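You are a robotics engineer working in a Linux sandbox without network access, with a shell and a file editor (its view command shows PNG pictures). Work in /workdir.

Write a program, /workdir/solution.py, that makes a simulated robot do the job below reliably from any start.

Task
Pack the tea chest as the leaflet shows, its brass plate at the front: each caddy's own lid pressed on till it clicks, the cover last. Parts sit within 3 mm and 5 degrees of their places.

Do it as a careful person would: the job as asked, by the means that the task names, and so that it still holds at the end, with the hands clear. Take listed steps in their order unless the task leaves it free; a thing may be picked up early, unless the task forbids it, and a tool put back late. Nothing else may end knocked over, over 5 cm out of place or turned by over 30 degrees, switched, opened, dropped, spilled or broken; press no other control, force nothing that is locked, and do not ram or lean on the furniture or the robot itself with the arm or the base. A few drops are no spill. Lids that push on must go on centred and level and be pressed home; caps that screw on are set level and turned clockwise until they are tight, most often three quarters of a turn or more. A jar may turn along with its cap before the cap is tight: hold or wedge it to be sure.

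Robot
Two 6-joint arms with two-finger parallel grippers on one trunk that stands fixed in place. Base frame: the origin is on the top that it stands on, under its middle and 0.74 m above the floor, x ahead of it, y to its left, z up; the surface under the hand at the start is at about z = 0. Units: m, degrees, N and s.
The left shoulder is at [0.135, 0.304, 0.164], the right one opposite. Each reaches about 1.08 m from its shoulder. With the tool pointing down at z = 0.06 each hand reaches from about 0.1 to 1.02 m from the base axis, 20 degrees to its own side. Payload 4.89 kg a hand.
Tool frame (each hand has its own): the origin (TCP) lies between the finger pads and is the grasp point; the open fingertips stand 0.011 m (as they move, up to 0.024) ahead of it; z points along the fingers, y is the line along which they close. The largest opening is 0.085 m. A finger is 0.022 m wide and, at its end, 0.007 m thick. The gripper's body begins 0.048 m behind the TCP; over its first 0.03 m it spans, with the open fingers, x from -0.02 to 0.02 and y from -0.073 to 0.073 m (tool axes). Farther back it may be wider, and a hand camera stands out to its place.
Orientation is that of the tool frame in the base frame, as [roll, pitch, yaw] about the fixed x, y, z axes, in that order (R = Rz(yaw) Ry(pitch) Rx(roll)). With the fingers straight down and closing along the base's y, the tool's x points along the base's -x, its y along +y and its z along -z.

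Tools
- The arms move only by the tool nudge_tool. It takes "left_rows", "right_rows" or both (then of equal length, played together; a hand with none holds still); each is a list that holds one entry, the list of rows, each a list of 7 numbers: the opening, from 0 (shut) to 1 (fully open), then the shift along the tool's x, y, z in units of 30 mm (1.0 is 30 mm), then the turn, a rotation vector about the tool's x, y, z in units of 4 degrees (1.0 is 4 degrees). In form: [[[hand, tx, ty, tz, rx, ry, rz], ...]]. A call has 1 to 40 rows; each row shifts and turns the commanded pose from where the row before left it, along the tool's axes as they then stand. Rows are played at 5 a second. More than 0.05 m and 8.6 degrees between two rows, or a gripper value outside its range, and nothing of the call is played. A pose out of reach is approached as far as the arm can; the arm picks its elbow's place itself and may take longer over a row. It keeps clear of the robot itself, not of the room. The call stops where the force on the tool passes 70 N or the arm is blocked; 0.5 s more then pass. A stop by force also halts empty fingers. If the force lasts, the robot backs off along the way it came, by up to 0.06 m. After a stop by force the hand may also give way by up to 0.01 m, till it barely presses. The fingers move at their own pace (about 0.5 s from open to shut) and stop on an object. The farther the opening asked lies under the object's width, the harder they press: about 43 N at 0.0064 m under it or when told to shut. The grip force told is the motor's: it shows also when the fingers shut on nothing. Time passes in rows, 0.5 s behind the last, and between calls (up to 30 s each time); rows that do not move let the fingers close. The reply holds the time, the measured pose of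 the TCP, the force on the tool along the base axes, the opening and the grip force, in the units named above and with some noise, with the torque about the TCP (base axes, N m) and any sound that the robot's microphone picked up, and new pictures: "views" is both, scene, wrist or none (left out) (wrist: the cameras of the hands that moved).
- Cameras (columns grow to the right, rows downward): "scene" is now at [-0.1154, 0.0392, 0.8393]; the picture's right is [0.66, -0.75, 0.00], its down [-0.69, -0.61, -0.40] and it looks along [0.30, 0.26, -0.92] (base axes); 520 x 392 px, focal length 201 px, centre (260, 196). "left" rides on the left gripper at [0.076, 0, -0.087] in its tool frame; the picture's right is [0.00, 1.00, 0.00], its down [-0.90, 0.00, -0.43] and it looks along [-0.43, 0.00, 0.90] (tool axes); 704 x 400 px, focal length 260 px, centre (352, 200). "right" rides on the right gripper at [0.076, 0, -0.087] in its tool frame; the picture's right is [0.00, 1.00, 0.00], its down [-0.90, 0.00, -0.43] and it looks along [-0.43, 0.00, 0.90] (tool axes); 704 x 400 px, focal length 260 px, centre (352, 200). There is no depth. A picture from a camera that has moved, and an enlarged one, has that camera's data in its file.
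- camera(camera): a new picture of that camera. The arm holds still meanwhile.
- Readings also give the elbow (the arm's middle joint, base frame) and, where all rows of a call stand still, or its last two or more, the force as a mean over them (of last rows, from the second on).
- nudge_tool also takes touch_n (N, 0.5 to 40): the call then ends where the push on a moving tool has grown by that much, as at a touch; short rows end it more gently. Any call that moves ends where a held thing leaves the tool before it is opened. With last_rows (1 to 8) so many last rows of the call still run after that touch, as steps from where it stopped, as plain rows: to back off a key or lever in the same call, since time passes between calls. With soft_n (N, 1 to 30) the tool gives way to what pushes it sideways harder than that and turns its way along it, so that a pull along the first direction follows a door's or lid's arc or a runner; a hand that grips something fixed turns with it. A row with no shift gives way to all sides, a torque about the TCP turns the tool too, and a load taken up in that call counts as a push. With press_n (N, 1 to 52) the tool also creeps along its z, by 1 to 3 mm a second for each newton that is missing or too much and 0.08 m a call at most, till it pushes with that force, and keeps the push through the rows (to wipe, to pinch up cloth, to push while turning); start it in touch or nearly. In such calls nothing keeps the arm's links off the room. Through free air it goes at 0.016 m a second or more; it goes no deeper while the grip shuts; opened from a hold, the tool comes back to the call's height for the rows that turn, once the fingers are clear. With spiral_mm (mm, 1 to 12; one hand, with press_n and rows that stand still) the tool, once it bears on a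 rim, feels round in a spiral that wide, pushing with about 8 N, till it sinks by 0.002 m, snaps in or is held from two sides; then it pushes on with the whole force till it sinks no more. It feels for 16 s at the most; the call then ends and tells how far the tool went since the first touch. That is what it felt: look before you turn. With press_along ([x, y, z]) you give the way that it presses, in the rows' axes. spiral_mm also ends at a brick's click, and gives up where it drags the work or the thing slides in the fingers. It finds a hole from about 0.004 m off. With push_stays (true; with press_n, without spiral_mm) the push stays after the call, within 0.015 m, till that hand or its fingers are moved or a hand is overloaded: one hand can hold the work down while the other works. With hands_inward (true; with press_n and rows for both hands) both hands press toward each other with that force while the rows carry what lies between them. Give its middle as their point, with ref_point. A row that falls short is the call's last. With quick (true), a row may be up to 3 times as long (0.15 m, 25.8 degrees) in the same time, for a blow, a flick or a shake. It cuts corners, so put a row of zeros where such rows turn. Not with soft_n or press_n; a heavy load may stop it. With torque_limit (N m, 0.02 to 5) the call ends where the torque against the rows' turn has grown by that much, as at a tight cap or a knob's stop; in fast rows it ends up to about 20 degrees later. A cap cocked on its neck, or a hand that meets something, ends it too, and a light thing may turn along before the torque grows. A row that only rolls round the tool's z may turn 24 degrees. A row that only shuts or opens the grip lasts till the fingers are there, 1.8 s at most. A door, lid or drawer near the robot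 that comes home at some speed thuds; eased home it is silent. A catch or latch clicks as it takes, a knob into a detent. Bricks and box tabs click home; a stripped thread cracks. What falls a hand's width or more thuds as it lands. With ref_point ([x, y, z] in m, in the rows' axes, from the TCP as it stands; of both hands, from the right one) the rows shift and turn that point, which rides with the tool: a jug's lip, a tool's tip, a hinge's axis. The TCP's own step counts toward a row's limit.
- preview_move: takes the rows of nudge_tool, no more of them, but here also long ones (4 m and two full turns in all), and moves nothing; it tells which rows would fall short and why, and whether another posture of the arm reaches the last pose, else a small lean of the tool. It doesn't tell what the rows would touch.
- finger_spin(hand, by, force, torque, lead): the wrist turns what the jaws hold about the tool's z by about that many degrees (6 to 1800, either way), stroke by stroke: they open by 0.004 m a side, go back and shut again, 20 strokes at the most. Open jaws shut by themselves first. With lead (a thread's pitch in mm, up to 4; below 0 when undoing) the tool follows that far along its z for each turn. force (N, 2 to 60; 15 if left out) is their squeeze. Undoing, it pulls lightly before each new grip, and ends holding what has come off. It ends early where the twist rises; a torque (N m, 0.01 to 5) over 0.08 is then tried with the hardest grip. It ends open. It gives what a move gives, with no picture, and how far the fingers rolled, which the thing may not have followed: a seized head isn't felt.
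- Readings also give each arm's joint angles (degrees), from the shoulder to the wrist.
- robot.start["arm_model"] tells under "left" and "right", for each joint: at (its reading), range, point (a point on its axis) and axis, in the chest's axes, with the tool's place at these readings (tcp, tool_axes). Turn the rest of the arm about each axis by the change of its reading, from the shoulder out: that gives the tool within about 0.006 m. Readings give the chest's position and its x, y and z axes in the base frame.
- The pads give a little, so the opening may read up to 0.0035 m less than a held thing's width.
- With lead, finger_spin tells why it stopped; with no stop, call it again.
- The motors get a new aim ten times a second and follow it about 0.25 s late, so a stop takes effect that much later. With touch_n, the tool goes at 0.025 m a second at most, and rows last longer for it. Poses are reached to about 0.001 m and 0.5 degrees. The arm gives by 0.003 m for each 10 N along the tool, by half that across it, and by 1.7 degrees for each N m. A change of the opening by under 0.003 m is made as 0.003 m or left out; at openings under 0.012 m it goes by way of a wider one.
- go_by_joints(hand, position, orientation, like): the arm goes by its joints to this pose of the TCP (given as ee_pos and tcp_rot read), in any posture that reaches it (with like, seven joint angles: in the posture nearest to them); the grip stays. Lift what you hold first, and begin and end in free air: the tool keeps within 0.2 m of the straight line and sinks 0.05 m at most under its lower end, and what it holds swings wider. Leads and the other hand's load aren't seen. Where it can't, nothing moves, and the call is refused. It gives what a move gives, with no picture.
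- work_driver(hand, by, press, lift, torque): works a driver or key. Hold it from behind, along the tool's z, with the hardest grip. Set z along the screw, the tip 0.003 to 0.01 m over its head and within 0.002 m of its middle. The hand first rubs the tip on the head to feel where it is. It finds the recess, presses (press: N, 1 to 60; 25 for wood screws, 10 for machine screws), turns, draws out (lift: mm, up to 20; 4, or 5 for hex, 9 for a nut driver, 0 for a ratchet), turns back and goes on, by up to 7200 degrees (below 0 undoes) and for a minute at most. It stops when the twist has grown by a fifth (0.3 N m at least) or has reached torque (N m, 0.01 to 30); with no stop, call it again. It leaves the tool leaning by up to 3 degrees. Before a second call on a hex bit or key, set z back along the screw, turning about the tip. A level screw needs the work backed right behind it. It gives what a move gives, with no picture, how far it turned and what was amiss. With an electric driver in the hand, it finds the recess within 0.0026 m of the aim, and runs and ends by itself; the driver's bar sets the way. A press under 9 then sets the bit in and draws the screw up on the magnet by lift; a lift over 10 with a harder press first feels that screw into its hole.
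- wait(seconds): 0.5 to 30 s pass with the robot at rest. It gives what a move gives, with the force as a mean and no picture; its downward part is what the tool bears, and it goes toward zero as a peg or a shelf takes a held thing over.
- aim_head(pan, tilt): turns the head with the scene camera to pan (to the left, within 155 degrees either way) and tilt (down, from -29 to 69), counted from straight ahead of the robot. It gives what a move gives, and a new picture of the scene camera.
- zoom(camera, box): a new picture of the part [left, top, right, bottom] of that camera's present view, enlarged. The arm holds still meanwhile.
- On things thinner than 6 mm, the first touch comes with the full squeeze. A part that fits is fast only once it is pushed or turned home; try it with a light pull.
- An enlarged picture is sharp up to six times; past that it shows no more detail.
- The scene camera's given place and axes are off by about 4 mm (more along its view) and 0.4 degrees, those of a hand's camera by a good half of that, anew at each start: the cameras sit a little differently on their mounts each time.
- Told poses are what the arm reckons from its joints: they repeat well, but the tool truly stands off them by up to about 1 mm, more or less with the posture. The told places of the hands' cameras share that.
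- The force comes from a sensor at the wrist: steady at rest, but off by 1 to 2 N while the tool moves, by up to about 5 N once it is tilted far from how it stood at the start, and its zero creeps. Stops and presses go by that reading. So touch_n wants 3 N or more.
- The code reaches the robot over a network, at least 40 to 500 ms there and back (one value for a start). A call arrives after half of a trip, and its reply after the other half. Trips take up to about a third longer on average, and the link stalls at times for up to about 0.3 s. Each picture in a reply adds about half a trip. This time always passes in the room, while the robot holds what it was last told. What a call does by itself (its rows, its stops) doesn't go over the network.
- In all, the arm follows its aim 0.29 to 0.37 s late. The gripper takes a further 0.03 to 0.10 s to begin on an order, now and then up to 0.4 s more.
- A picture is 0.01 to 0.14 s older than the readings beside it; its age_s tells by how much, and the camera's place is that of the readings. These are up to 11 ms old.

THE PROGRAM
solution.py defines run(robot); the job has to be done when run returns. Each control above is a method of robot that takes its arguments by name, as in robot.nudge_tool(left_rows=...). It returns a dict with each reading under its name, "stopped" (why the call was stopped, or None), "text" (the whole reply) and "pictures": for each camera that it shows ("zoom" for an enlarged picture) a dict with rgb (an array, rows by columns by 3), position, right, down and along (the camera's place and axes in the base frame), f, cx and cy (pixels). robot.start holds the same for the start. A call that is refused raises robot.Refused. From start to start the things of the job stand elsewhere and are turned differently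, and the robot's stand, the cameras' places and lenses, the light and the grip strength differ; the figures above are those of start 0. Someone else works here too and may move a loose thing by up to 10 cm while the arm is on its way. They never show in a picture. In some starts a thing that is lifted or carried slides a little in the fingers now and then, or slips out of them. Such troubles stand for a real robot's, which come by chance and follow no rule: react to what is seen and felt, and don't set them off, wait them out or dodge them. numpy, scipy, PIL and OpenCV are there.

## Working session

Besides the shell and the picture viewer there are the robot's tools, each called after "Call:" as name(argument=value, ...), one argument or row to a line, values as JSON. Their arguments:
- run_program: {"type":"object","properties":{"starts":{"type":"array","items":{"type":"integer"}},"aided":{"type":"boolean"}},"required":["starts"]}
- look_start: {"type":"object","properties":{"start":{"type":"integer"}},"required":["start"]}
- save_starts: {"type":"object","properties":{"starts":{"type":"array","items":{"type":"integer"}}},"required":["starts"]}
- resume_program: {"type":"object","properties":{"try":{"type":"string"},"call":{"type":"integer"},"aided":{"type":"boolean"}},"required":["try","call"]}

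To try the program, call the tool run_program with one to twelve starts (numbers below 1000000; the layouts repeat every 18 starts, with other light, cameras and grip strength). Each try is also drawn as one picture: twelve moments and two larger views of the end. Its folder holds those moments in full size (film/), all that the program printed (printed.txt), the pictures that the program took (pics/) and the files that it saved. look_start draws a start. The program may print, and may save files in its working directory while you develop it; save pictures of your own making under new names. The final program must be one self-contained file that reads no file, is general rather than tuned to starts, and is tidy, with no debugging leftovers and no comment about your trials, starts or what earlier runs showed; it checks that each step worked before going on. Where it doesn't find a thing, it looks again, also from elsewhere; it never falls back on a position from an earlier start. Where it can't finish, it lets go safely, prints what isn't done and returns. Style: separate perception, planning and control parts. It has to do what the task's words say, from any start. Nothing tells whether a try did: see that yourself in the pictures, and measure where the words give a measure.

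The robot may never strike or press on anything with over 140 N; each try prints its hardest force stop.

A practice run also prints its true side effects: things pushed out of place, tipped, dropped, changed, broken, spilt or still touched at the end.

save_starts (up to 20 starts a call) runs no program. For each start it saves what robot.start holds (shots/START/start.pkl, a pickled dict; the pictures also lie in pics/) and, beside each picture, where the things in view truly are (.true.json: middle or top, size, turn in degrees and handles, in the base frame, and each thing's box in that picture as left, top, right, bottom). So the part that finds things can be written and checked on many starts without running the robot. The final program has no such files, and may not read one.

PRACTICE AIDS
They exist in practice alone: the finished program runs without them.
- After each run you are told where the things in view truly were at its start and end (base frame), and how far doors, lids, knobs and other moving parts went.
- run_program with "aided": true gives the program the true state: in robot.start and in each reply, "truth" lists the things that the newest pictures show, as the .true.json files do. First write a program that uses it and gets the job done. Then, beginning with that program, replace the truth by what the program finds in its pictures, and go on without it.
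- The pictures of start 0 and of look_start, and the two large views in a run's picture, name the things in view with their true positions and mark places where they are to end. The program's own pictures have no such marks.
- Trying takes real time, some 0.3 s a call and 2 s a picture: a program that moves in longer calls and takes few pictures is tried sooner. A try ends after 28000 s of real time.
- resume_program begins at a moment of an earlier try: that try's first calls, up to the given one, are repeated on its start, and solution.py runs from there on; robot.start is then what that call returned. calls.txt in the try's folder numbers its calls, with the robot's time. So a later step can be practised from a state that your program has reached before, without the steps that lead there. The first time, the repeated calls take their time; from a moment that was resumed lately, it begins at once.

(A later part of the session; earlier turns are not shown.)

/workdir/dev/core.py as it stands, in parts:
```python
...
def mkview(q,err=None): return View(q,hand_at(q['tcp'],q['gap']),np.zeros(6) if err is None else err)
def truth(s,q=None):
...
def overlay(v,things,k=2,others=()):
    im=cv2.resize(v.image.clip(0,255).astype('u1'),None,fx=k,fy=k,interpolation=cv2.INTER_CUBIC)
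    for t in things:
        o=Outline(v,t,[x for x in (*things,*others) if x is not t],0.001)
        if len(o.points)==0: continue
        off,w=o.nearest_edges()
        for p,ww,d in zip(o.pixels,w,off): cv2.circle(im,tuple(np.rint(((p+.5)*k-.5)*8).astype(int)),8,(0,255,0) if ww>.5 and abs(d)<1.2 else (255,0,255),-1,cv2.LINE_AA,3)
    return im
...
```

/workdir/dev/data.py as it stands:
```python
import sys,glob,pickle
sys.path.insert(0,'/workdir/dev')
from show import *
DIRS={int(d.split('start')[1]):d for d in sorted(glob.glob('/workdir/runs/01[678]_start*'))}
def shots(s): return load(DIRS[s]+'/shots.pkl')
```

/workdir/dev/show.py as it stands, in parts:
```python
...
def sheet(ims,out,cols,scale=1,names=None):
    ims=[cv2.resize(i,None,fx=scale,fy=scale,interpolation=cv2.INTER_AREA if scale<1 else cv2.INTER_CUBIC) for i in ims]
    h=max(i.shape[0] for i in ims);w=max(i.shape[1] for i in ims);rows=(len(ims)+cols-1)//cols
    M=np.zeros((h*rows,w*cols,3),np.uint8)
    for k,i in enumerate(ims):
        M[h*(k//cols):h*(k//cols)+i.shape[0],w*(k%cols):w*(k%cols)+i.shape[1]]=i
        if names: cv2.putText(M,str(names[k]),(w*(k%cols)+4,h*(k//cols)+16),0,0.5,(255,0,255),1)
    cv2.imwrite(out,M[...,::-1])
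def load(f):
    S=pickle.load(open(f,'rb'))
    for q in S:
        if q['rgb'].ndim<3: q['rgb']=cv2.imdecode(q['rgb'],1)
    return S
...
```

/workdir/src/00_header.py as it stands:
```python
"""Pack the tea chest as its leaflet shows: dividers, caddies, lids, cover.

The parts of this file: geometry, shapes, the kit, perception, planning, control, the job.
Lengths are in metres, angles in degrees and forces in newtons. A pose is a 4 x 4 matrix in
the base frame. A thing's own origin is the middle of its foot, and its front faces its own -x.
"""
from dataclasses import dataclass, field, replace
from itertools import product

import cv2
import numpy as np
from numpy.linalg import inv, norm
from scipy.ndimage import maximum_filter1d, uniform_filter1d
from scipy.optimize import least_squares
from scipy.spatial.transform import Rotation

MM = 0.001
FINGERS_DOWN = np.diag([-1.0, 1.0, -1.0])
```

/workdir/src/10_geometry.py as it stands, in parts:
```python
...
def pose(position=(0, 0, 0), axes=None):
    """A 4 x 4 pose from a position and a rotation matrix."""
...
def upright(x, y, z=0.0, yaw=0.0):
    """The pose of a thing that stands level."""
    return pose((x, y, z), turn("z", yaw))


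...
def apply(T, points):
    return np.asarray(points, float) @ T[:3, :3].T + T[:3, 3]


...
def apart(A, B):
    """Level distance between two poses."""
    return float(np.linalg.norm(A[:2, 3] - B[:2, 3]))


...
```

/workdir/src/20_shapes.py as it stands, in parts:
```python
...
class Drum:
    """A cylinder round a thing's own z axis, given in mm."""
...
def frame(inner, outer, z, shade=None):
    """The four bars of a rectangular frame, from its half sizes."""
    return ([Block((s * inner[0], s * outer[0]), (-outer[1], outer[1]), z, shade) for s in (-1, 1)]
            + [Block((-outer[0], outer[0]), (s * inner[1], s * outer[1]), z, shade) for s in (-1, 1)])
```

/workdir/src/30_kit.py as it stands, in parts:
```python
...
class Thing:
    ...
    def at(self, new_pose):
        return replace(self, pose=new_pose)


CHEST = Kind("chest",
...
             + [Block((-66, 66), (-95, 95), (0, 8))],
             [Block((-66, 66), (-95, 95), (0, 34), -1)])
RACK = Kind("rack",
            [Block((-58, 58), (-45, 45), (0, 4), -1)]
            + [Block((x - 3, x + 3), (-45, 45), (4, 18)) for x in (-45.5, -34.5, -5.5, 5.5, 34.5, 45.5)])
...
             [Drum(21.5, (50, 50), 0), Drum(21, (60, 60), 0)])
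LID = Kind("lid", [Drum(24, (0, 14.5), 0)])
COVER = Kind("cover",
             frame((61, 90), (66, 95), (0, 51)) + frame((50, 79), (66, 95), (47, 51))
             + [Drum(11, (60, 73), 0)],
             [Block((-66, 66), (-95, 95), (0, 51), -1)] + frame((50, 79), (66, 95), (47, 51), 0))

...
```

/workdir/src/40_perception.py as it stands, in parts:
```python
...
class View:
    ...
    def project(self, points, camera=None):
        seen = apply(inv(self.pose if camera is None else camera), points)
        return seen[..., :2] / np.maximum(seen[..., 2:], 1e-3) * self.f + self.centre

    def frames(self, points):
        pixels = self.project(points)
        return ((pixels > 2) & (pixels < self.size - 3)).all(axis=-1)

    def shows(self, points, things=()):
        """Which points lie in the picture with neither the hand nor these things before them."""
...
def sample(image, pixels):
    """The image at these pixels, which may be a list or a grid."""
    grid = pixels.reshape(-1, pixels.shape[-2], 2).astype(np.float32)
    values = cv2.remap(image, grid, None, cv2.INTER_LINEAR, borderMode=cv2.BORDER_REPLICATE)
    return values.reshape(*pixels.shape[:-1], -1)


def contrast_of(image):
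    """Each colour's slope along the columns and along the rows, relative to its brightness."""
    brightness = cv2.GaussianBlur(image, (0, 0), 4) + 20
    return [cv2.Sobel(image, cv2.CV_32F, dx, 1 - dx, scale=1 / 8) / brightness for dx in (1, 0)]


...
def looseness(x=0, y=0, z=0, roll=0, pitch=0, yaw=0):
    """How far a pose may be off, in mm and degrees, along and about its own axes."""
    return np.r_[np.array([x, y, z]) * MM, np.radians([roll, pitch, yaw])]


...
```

View /workdir/pics/a.png

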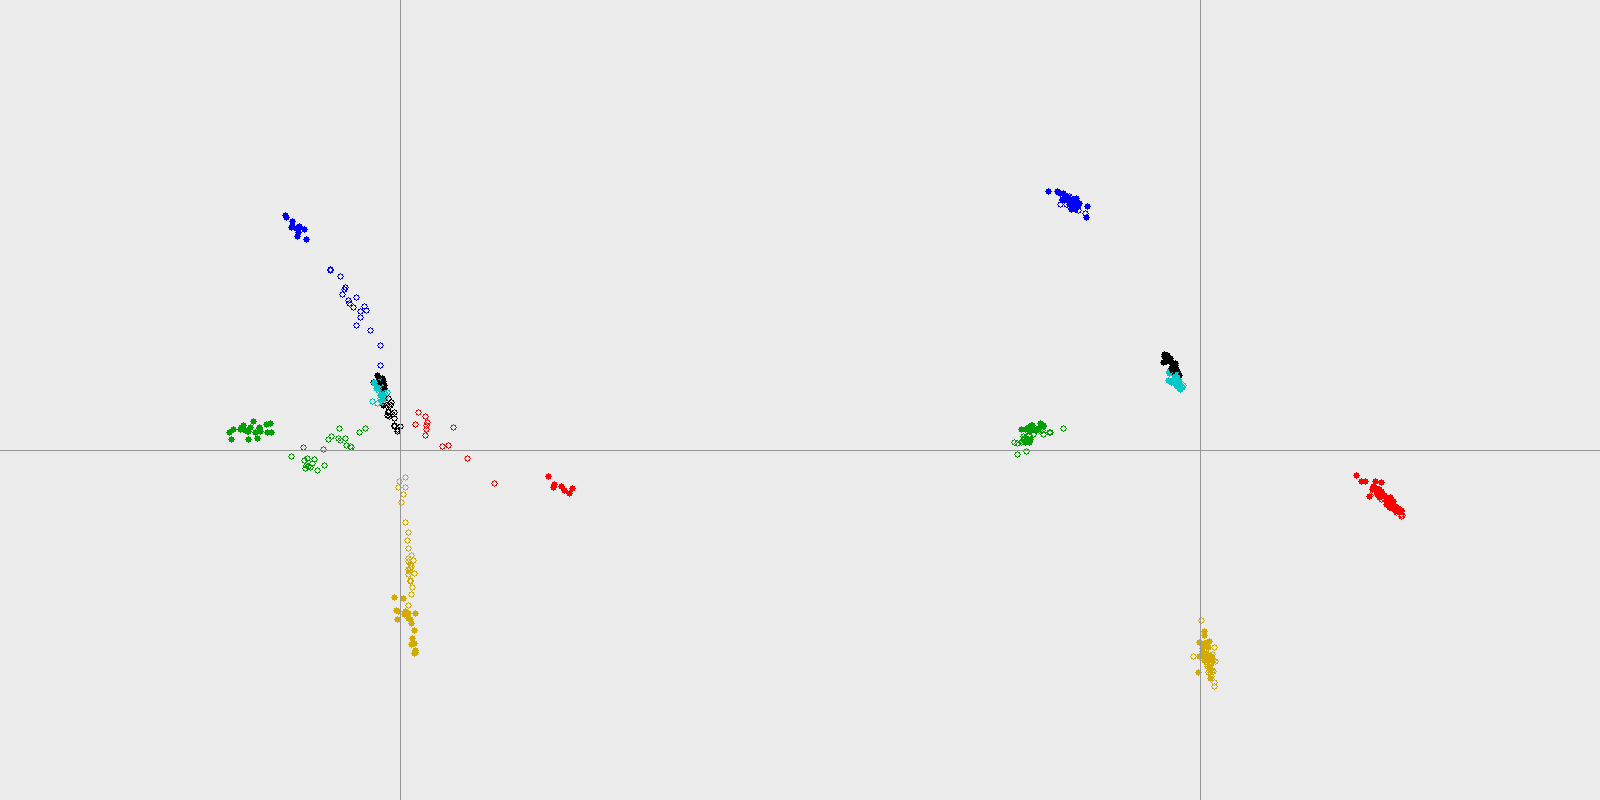

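```bash
cd /workdir; python3 - <<'E'
s=open('/workdir/src/30_kit.py').read()
s=s.replace("[Drum(11, (60, 73), 0)]","[Drum(10.6, (60, 72.5), 0)]").replace("frame((50, 79), (66, 95), (47, 51), 0))","frame((50, 79), (66, 95), (51, 51), 0))").replace("Drum(21, (60, 60), 0)","Drum(20.8, (60, 60), 0)")
open('/workdir/src/30_kit.py','w').write(s)
E
cat > src/45_finding.py <<'E'


# ---------------------------------------------------------------- perception: finding things

def rectangle(half_x, half_y):
    """Points round a rectangle and its normals there, as complex numbers, from half sizes in mm."""
    xs, ys = np.arange(-half_x, half_x, 1.0), np.arange(-half_y, half_y, 1.0)
    points = np.r_[xs + 1j * half_y, xs - 1j * half_y, half_x + 1j * ys, -half_x + 1j * ys]
    return points * MM, np.r_[np.full(2 * len(xs), 1j), np.ones(2 * len(ys))]


def circle(radius):
    normals = np.exp(2j * np.pi * np.arange(160) / 160)
    return normals * radius * MM, normals


# What each kind shows from above: the height of that figure, the figure, and a cell size for it.
TOP_FIGURES = {
    CHEST: (0.042, [rectangle(60, 89)], 2 * MM),
    COVER: (0.051, [rectangle(66, 95), rectangle(50, 79)], 2 * MM),
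    RACK: (0.004, [rectangle(58, 45)], 2 * MM),
    CADDY: (0.060, [circle(21)], 1.2 * MM),
    LID: (0.015, [circle(24)], 1.2 * MM),
}
ROUND = (CADDY, LID)


def edge_directions(view, z, cell):
    """The picture laid flat at a height: its corner, and each cell's edge at twice its angle."""
    eye = view.eye
    corners = np.array(list(product(*zip((0, 0), view.size))))
    rays = np.column_stack([(corners - view.centre) / view.f, np.ones(4)]) @ view.pose[:3, :3].T
    spread = rays[:, :2] / np.maximum(-rays[:, 2:], 1e-3) * (eye[2] - z)
    low, high = [eye[:2] + np.clip(end, -0.45, 0.45) for end in (spread.min(axis=0), spread.max(axis=0))]
    xs, ys = np.meshgrid(*[np.arange(a, b, cell) for a, b in zip(low, high)], indexing="ij")
    points = np.stack([xs, ys, np.full_like(xs, z)], axis=-1)
    smooth = cv2.GaussianBlur(view.image, (0, 0), 0.5 * cell * view.f / (eye[2] - z))
    along_y, along_x = contrast_of(sample(smooth, view.project(points)))
    slope = along_x + 1j * along_y
    power = (np.abs(slope) ** 2).mean(axis=-1) + (1.5 * FAINT_EDGE) ** 2
    return low, (slope ** 2).mean(axis=-1) / power * view.frames(points)


def sightings(view, kind, most):
    """The likeliest rough poses of a kind's top figure in a picture."""
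    z, figures, cell = TOP_FIGURES[kind]
    points, normals = [np.concatenate(column) for column in zip(*figures)]
    low, directions = edge_directions(view, z, cell)
    shape = [cv2.getOptimalDFTSize(n + int(np.abs(points).max() / cell)) for n in directions.shape]
    spectrum = fft2(directions, shape)
    yaws = [0] if kind in ROUND else np.arange(-90, 90, 3)
    scores = []
    for yaw in yaws:
        spin, stencil = np.exp(1j * np.radians(yaw)), np.zeros(shape, np.complex64)
        cells = np.round(points * spin / cell)
        np.add.at(stencil, (cells.real.astype(int), cells.imag.astype(int)), (normals * spin) ** 2)
        match = ifft2(spectrum * fft2(stencil).conj()).real / len(points)
        scores.append(match[:directions.shape[0], :directions.shape[1]])
    score, which = np.max(scores, axis=0), np.argmax(scores, axis=0)
    peaks = np.argwhere((score == maximum_filter(score, int(0.03 / cell))) & (score > 0.3))
    peaks = sorted(peaks, key=lambda peak: -score[tuple(peak)])[:most]
    return [Thing(kind, upright(*(low + peak * cell), 0, yaws[which[tuple(peak)]])) for peak in peaks]


def find_all(view, kind, others=()):
    """Every thing of a kind that stands on the table in a picture, the best seen first."""
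    found = []
    for guess in sightings(view, kind, 14 if kind in ROUND else 3):
        thing = fit(view, guess, looseness(2, 2, yaw=0 if kind in ROUND else 1.5), others)
        if thing and thing.support > 0.55 and looks_like(view, thing):
            found.append(replace(thing, colour=colour_of(view, thing)) if kind in ROUND else thing)
    return sorted(found, key=lambda thing: -thing.support)
E
sed -i 's/^from scipy.ndimage import maximum_filter1d, uniform_filter1d/from scipy.fft import fft2, ifft2\nfrom scipy.ndimage import maximum_filter, maximum_filter1d, uniform_filter1d/' src/00_header.py
cat > dev/t_find.py <<'E'
exec(open('/workdir/dev/core.py').read())
CAL=pickle.load(open('/workdir/dev/cal.pkl','rb'))
import collections
if 'looks_like' not in globals():
    looks_like=lambda v,t:True;colour_of=lambda v,t:''
ST=collections.defaultdict(list);ims=[];N=[];TM=collections.Counter()
for s in sorted(DIRS):
    S=shots(s)
    for q in S[1:]:
        if not('survey' in q['name'] or ('caddy' in q['name'] and s in (0,6,10))): continue
        W=truth(s,q);v=mkview(q,None if 'survey' in q['name'] else CAL[s,q['side']])
        for k in TOP_FIGURES:
            if k not in ROUND and 'survey' not in q['name']: continue
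            t0=time.time();F=find_all(v,k);TM[k.name]+=time.time()-t0;T=[t for t in W.values() if t.kind is k]
            for f in F:
                t=min(T,key=lambda t:apart(t.pose,f.pose));d=apart(t.pose,f.pose)
                if d<0.008:
                    ST[k.name,'hit'].append(f.support)
                    if f.colour and f.colour!=t.colour: print('colour',s,q['name'],k.name,t.colour,'->',f.colour)
                else:
                    ST[k.name,'false'].append(f.support)
                    u=v.project(f.place+[0,0,TOP_FIGURES[k][0]]);r=int(v.f*(0.04 if k in ROUND else .13)/np.linalg.norm(v.eye-f.place))
                    ims.append((f.support,cv2.resize(cv2.getRectSubPix(overlay(v,[f],1),(2*r,2*r),tuple(u)),(150,150)),f'{s}{k.name} {f.support:.2f}'))
            for t in T:
                if v.shows(apply(t.pose,np.vstack([b.corners() for b in k.solids]))).all() and not any(apart(t.pose,f.pose)<0.008 for f in F): ST[k.name,'miss'].append(0);print('miss',s,q['name'],k.name,t.colour)
for k in sorted(ST): print(k,len(ST[k]),np.percentile(ST[k],[0,5,50,95,100]))
print(TM)
ims.sort(key=lambda a:-a[0]);ims=ims[:48]
if ims: sheet([a[1] for a in ims],'/workdir/pics/a.png',12,1,[a[2] for a in ims])
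E
time python3 dev/t_find.py
```

```text
miss 0 survey0.2,-0.2 caddy white
miss 0 survey0.2,0.62 rack 
miss 0 survey0.2,0.62 lid yellow
miss 1 survey0.2,0.62 chest 
miss 1 survey0.2,0.62 rack 
miss 1 survey0.2,0.62 caddy blue
miss 1 survey0.34,0.62 rack 
miss 2 survey0.2,-0.2 caddy white
miss 2 survey0.2,0.62 chest 
miss 2 survey0.2,0.62 rack 
miss 2 survey0.34,0.62 rack 
miss 2 survey0.2,0.2 caddy red
miss 3 survey0.2,0.2 rack 
miss 3 survey0.34,0.2 rack 
miss 5 survey0.2,0.2 chest 
miss 5 survey0.2,0.2 rack 
miss 5 survey0.34,0.2 rack 
miss 6 survey0.2,0.2 rack 
miss 6 survey0.34,0.2 rack 
miss 7 survey0.2,0.62 chest 
miss 7 survey0.2,0.62 rack 
miss 7 survey0.2,0.62 lid red
miss 7 survey0.34,0.62 rack 
miss 8 survey0.2,0.2 rack 
miss 8 survey0.34,0.2 rack 
miss 9 survey0.2,0.62 chest 
miss 9 survey0.2,0.62 rack 
miss 9 survey0.2,0.62 caddy yellow
miss 9 survey0.34,0.62 rack 
miss 10 survey0.2,0.2 rack 
miss 10 survey0.34,0.2 rack 
miss 11 survey0.2,-0.2 chest 
miss 11 survey0.2,0.2 rack 
miss 11 survey0.34,0.2 rack 
miss 17 survey0.2,0.2 rack 
miss 17 survey0.34,0.2 rack 
('caddy', 'false') 82 [0.55 0.55 0.57 0.6  0.68]
('caddy', 'hit') 155 [0.56 0.64 0.76 0.93 0.96]
('caddy', 'miss') 5 [0. 0. 0. 0. 0.]
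('chest', 'hit') 37 [0.62 0.64 0.77 0.85 0.86]
('chest', 'miss') 6 [0. 0. 0. 0. 0.]
('cover', 'false') 6 [0.55 0.55 0.58 0.65 0.66]
('cover', 'hit') 21 [0.72 0.72 0.88 0.94 0.94]
('lid', 'false') 190 [0.55 0.56 0.67 0.9  0.97]
('lid', 'hit') 229 [0.56 0.78 0.93 0.97 0.99]
('lid', 'miss') 2 [0. 0. 0. 0. 0.]
('rack', 'false') 60 [0.56 0.56 0.62 0.82 0.83]
('rack', 'miss') 23 [0. 0. 0. 0. 0.]
Counter({'caddy': 19.416141510009766, 'cover': 15.403368473052979, 'chest': 14.7709801197052, 'lid': 14.741645336151123, 'rack': 10.10999083518982})
real	1m19.186s
user	1m44.936s
sys	0m0.991s
```

View /workdir/pics/a.png

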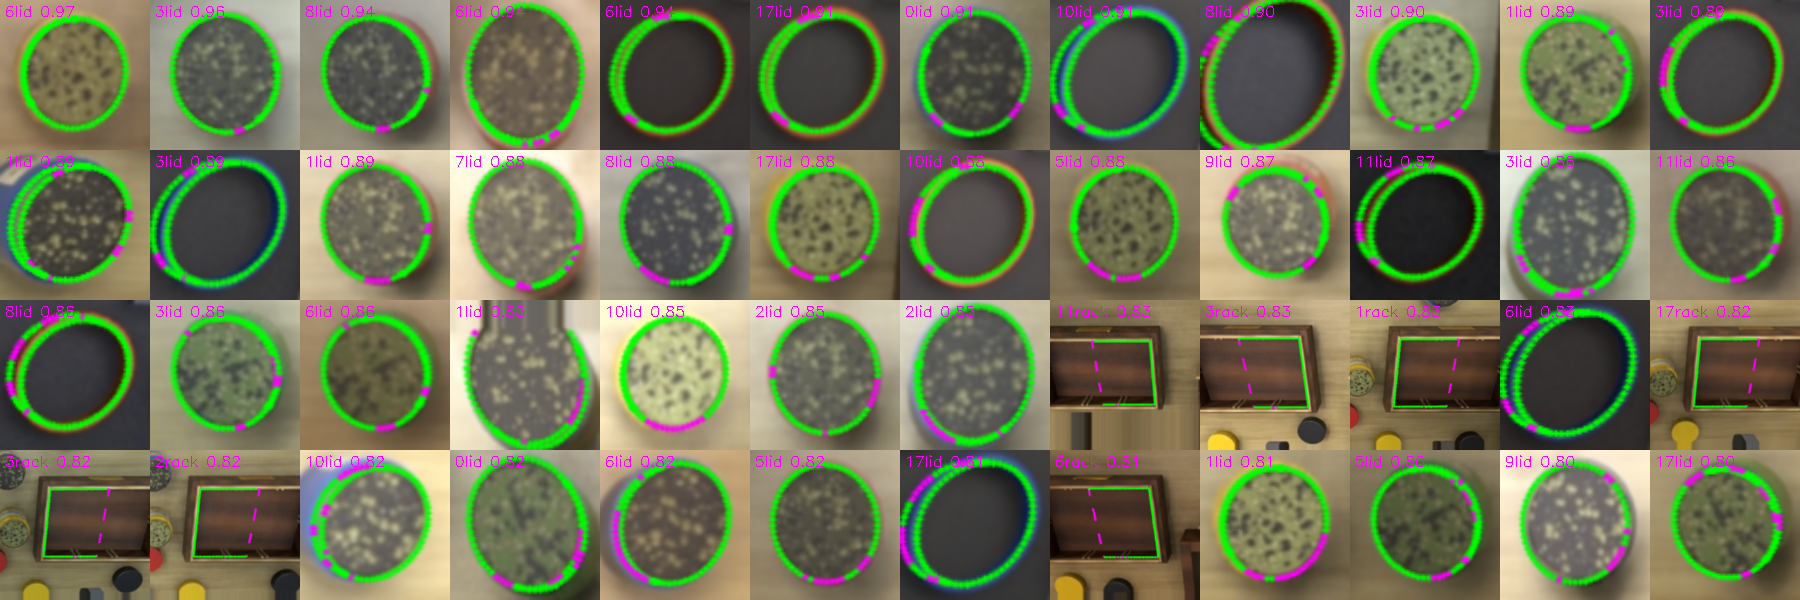

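```bash
cd /workdir && ls . src dev runs && cat src/00_header.py src/10_geometry.py src/20_shapes.py src/30_kit.py
```

```text
.:
dev
mos.py
pics
runs
shots
solution.py
src
start0

dev:
base0.py
cal.pkl
col.pkl
collect.py
core.py
core0.py
data.py
meas_chest.py
mk.sh
p5.pkl
run_collect.py
run_lid.py
run_phys.py
show.py
t.py
t_box.py
t_cal.py
t_col.py
t_dims.py
t_find.py

runs:
002_start1
003_start4
004_start4
005_start4
006_start4
007_start4
008_start4
009_start4
010_start4
011_start4
012_start0
012_start4
013_start0
014_start4
015_start4
016_start0
016_start3
017_start0
017_start1
017_start17
017_start9
018_start0
018_start1
018_start10
018_start11
018_start2
018_start5
018_start6
018_start7
018_start8
018_start9

src:
00_header.py
10_geometry.py
20_shapes.py
30_kit.py
40_perception.py
45_finding.py
"""Pack the tea chest as its leaflet shows: dividers, caddies, lids, cover.

The parts of this file: geometry, shapes, the kit, perception, planning, control, the job.
Lengths are in metres, angles in degrees and forces in newtons. A pose is a 4 x 4 matrix in
the base frame. A thing's own origin is the middle of its foot, and its front faces its own -x.
"""
from dataclasses import dataclass, field, replace
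from itertools import product

import cv2
import numpy as np
from numpy.linalg import inv, norm
from scipy.fft import fft2, ifft2
from scipy.ndimage import maximum_filter, maximum_filter1d, uniform_filter1d
from scipy.optimize import least_squares
from scipy.spatial.transform import Rotation

MM = 0.001
FINGERS_DOWN = np.diag([-1.0, 1.0, -1.0])


# ---------------------------------------------------------------- geometry

def turn(axis, degrees):
    """Rotation matrix about 'x', 'y' or 'z'."""
    return Rotation.from_euler(axis, degrees, degrees=True).as_matrix()


def pose(position=(0, 0, 0), axes=None):
    """A 4 x 4 pose from a position and a rotation matrix."""
    T = np.eye(4)
    T[:3, 3] = position
    if axes is not None:
        T[:3, :3] = axes
    return T


def upright(x, y, z=0.0, yaw=0.0):
    """The pose of a thing that stands level."""
    return pose((x, y, z), turn("z", yaw))


def hand_pose(position, yaw, pitch=0.0):
    """Fingers down, turned by yaw (0: camera toward the robot), leaning about the closing line."""
    return pose(position, turn("z", yaw) @ FINGERS_DOWN @ turn("y", pitch))


def shifted(T, dx=0.0, dy=0.0, dz=0.0):
    """The pose moved along the base axes."""
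    return pose(T[:3, 3] + (dx, dy, dz), T[:3, :3])


def at_height(T, z):
    return shifted(T, dz=z - T[2, 3])


def apply(T, points):
    return np.asarray(points, float) @ T[:3, :3].T + T[:3, 3]


def twist(v):
    """The pose for a shift (m) and a rotation vector (rad), given as six numbers."""
    return pose(v[:3], Rotation.from_rotvec(v[3:]).as_matrix())


def rotation_vector(axes):
    return Rotation.from_matrix(axes).as_rotvec()


def wrap(degrees, period=360.0):
    return (degrees + period / 2) % period - period / 2


def yaw_of(T):
    """The turn of a thing or a hand about the vertical, read off its y axis."""
    return float(np.degrees(np.arctan2(-T[0, 1], T[1, 1])))


def tilt_of(T):
    """The angle between a thing's z axis and the vertical."""
    return float(np.degrees(np.arccos(np.clip(T[2, 2], -1, 1))))


def apart(A, B):
    """Level distance between two poses."""
    return float(np.linalg.norm(A[:2, 3] - B[:2, 3]))


def unit(v):
    v = np.asarray(v, float)
    return v / np.maximum(np.linalg.norm(v, axis=-1, keepdims=True), 1e-12)


# ---------------------------------------------------------------- shapes

class Block:
    """A box in a thing's own axes, given in mm.

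    shade tells whether it looks lighter (1) or darker (-1) than what lies behind it, 0 if that
    varies, and None if its outline is not to be looked for.
    """

    def __init__(self, x, y, z, shade=None):
        self.low, self.high = np.sort(np.array([x, y, z], float), axis=1).T * MM
        self.shade = shade

    def corners(self):
        return np.array(list(product(*zip(self.low, self.high))))

    def distance(self, points):
        beyond = np.maximum(self.low - points, points - self.high)
        return norm(np.maximum(beyond, 0), axis=-1) + np.minimum(beyond.max(axis=-1), 0)

    def hides(self, eye, points):
        rays = points - eye + 1e-12
        a, b = (self.low + SKIN - eye) / rays, (self.high - SKIN - eye) / rays
        enter, leave = np.minimum(a, b).max(axis=1), np.maximum(a, b).min(axis=1)
        return (enter < leave) & (enter < 1) & (leave > 0)

    def outline(self, eye):
        """Points on the silhouette, its direction there, and the direction toward the inside."""
        ends, faces = (self.low, self.high), (eye < self.low, eye > self.high)
        for along, i, j in product(range(3), (0, 1), (0, 1)):
            a, b = (along + 1) % 3, (along + 2) % 3
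            if faces[i][a] == faces[j][b]:
                continue
            length = self.high[along] - self.low[along]
            count = max(2, round(length / EDGE_STEP))
            points, direction, inward = np.zeros((3, count, 3))
            points[:, along] = self.low[along] + length * (np.arange(count) + 0.5) / count
            points[:, a], points[:, b] = ends[i][a], ends[j][b]
            direction[:, along] = 1
            inward[:, a], inward[:, b] = 1 - 2 * i, 1 - 2 * j
            yield points, direction, inward


class Drum:
    """A cylinder round a thing's own z axis, given in mm."""

    def __init__(self, radius, z, shade=None):
        self.radius, self.bottom, self.top = radius * MM, z[0] * MM, z[1] * MM
        self.shade = shade

    def corners(self):
        return np.vstack([ring(self.radius, z, 12) for z in (self.bottom, self.top)])

    def distance(self, points):
        beyond = np.stack([norm(points[..., :2], axis=-1) - self.radius,
                           np.maximum(self.bottom - points[..., 2], points[..., 2] - self.top)], -1)
        return norm(np.maximum(beyond, 0), axis=-1) + np.minimum(beyond.max(axis=-1), 0)

    def hides(self, eye, points):
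        rays = points - eye + 1e-12
        a, b = [(z - eye[2]) / rays[:, 2] for z in (self.bottom + SKIN, self.top - SKIN)]
        enter, leave = np.maximum(np.minimum(a, b), 0), np.minimum(np.maximum(a, b), 1)
        nearest = np.clip(-(rays[:, :2] @ eye[:2]) / (rays[:, :2] ** 2).sum(axis=1), enter, leave)
        passing = norm(eye[:2] + nearest[:, None] * rays[:, :2], axis=1)
        return (enter < leave) & (passing < self.radius - SKIN)

    def outline(self, eye):
        """Points on the rims and flanks in sight, their direction, and the way toward the inside."""
        outward = ring(1.0, 0.0, 2 * round(np.pi * self.radius / EDGE_STEP))
        near_side = outward @ eye > self.radius
        for z, open_to_eye in ((self.top, eye[2] > self.top), (self.bottom, eye[2] < self.bottom)):
            shown = outward[near_side | open_to_eye]
            yield shown * self.radius + (0, 0, z), np.cross((0, 0, 1), shown), -shown
        if norm(eye[:2]) > self.radius:
            heights = np.arange(self.bottom + EDGE_STEP / 2, self.top, EDGE_STEP)
            for side in (-1, 1):
                angle = np.arctan2(eye[1], eye[0]) + side * np.arccos(self.radius / norm(eye[:2]))
                flank = np.tile((np.cos(angle), np.sin(angle), 0), (len(heights), 1))
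                up = np.tile((0.0, 0.0, 1.0), (len(heights), 1))
                yield flank * self.radius + up * heights[:, None], up, -flank


SKIN = 0.3 * MM         # a solid does not hide what lies this near its surface
EDGE_STEP = 2.5 * MM    # between the points of an outline


def ring(radius, z, count):
    angles = np.arange(count) * 2 * np.pi / count
    return np.column_stack([radius * np.cos(angles), radius * np.sin(angles), np.full(count, z)])


def frame(inner, outer, z, shade=None):
    """The four bars of a rectangular frame, from its half sizes."""
    return ([Block((s * inner[0], s * outer[0]), (-outer[1], outer[1]), z, shade) for s in (-1, 1)]
            + [Block((-outer[0], outer[0]), (s * inner[1], s * outer[1]), z, shade) for s in (-1, 1)])


# ---------------------------------------------------------------- the kit and the hand

@dataclass(frozen=True, eq=False)
class Kind:
    """A sort of thing: the solids it is made of, and further shapes that only give outlines."""
    name: str
    solids: list
    marks: list = field(default_factory=list)


@dataclass(eq=False)
class Thing:
    kind: Kind
    pose: np.ndarray
    colour: str = ""
    support: float = 0.0    # the share of its outline that a picture bore out

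    @property
    def place(self):
        return self.pose[:3, 3]

    def at(self, new_pose):
        return replace(self, pose=new_pose)


CHEST = Kind("chest",
             frame((56, 85), (66, 95), (0, 34)) + frame((56.2, 85.2), (59.8, 88.8), (34, 42), 1)
             + [Block((-66, 66), (-95, 95), (0, 8))],
             [Block((-66, 66), (-95, 95), (0, 34), -1)])
RACK = Kind("rack",
            [Block((-58, 58), (-45, 45), (0, 4), -1)]
            + [Block((x - 3, x + 3), (-45, 45), (4, 18)) for x in (-45.5, -34.5, -5.5, 5.5, 34.5, 45.5)])
LONG = Kind("long divider", [Block((-2, 2), (-84.5, 84.5), (0, 44), 0)])
SHORT = Kind("short divider", [Block((-2, 2), (-55.5, 55.5), (0, 44), 0)])
CADDY = Kind("caddy", [Drum(24, (0.5, 50), 0), Drum(21.5, (50, 60))],
             [Drum(21.5, (50, 50), 0), Drum(20.8, (60, 60), 0)])
LID = Kind("lid", [Drum(24, (0, 14.5), 0)])
COVER = Kind("cover",
             frame((61, 90), (66, 95), (0, 51)) + frame((50, 79), (66, 95), (47, 51))
             + [Drum(10.6, (60, 72.5), 0)],
             [Block((-66, 66), (-95, 95), (0, 51), -1)] + frame((50, 79), (66, 95), (51, 51), 0))


def fingertip_reach(gap):
    """How far the fingertips stand ahead of the TCP at an opening."""
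    return np.sqrt(0.057 ** 2 - (gap / 2 - 0.005) ** 2) - 0.033


def hand_at(tool_pose, gap):
    """The gripper with its camera, as a thing in the tool's axes."""
    inner, tip = gap / 2 / MM, fingertip_reach(gap) / MM
    solids = [Block((-38, 38), (-45, 45), (-150, -60)), Block((-20, 20), (-45, 45), (-78, -48))]
    for s in (-1, 1):
        solids += [Block((-11, 11), (s * inner, s * (inner + 7.5)), (tip - 19, tip)),
                   Block((-12, 12), (s * inner, s * (inner + 14)), (tip - 38, tip - 19)),
                   Block((-14, 14), (s * inner, s * (inner + 30)), (tip - 58, tip - 38)),
                   Block((-20, 20), (s * min(inner, 20), s * 73), (-78, tip - 58))]
    return Thing(Kind("hand", solids), tool_pose)
```

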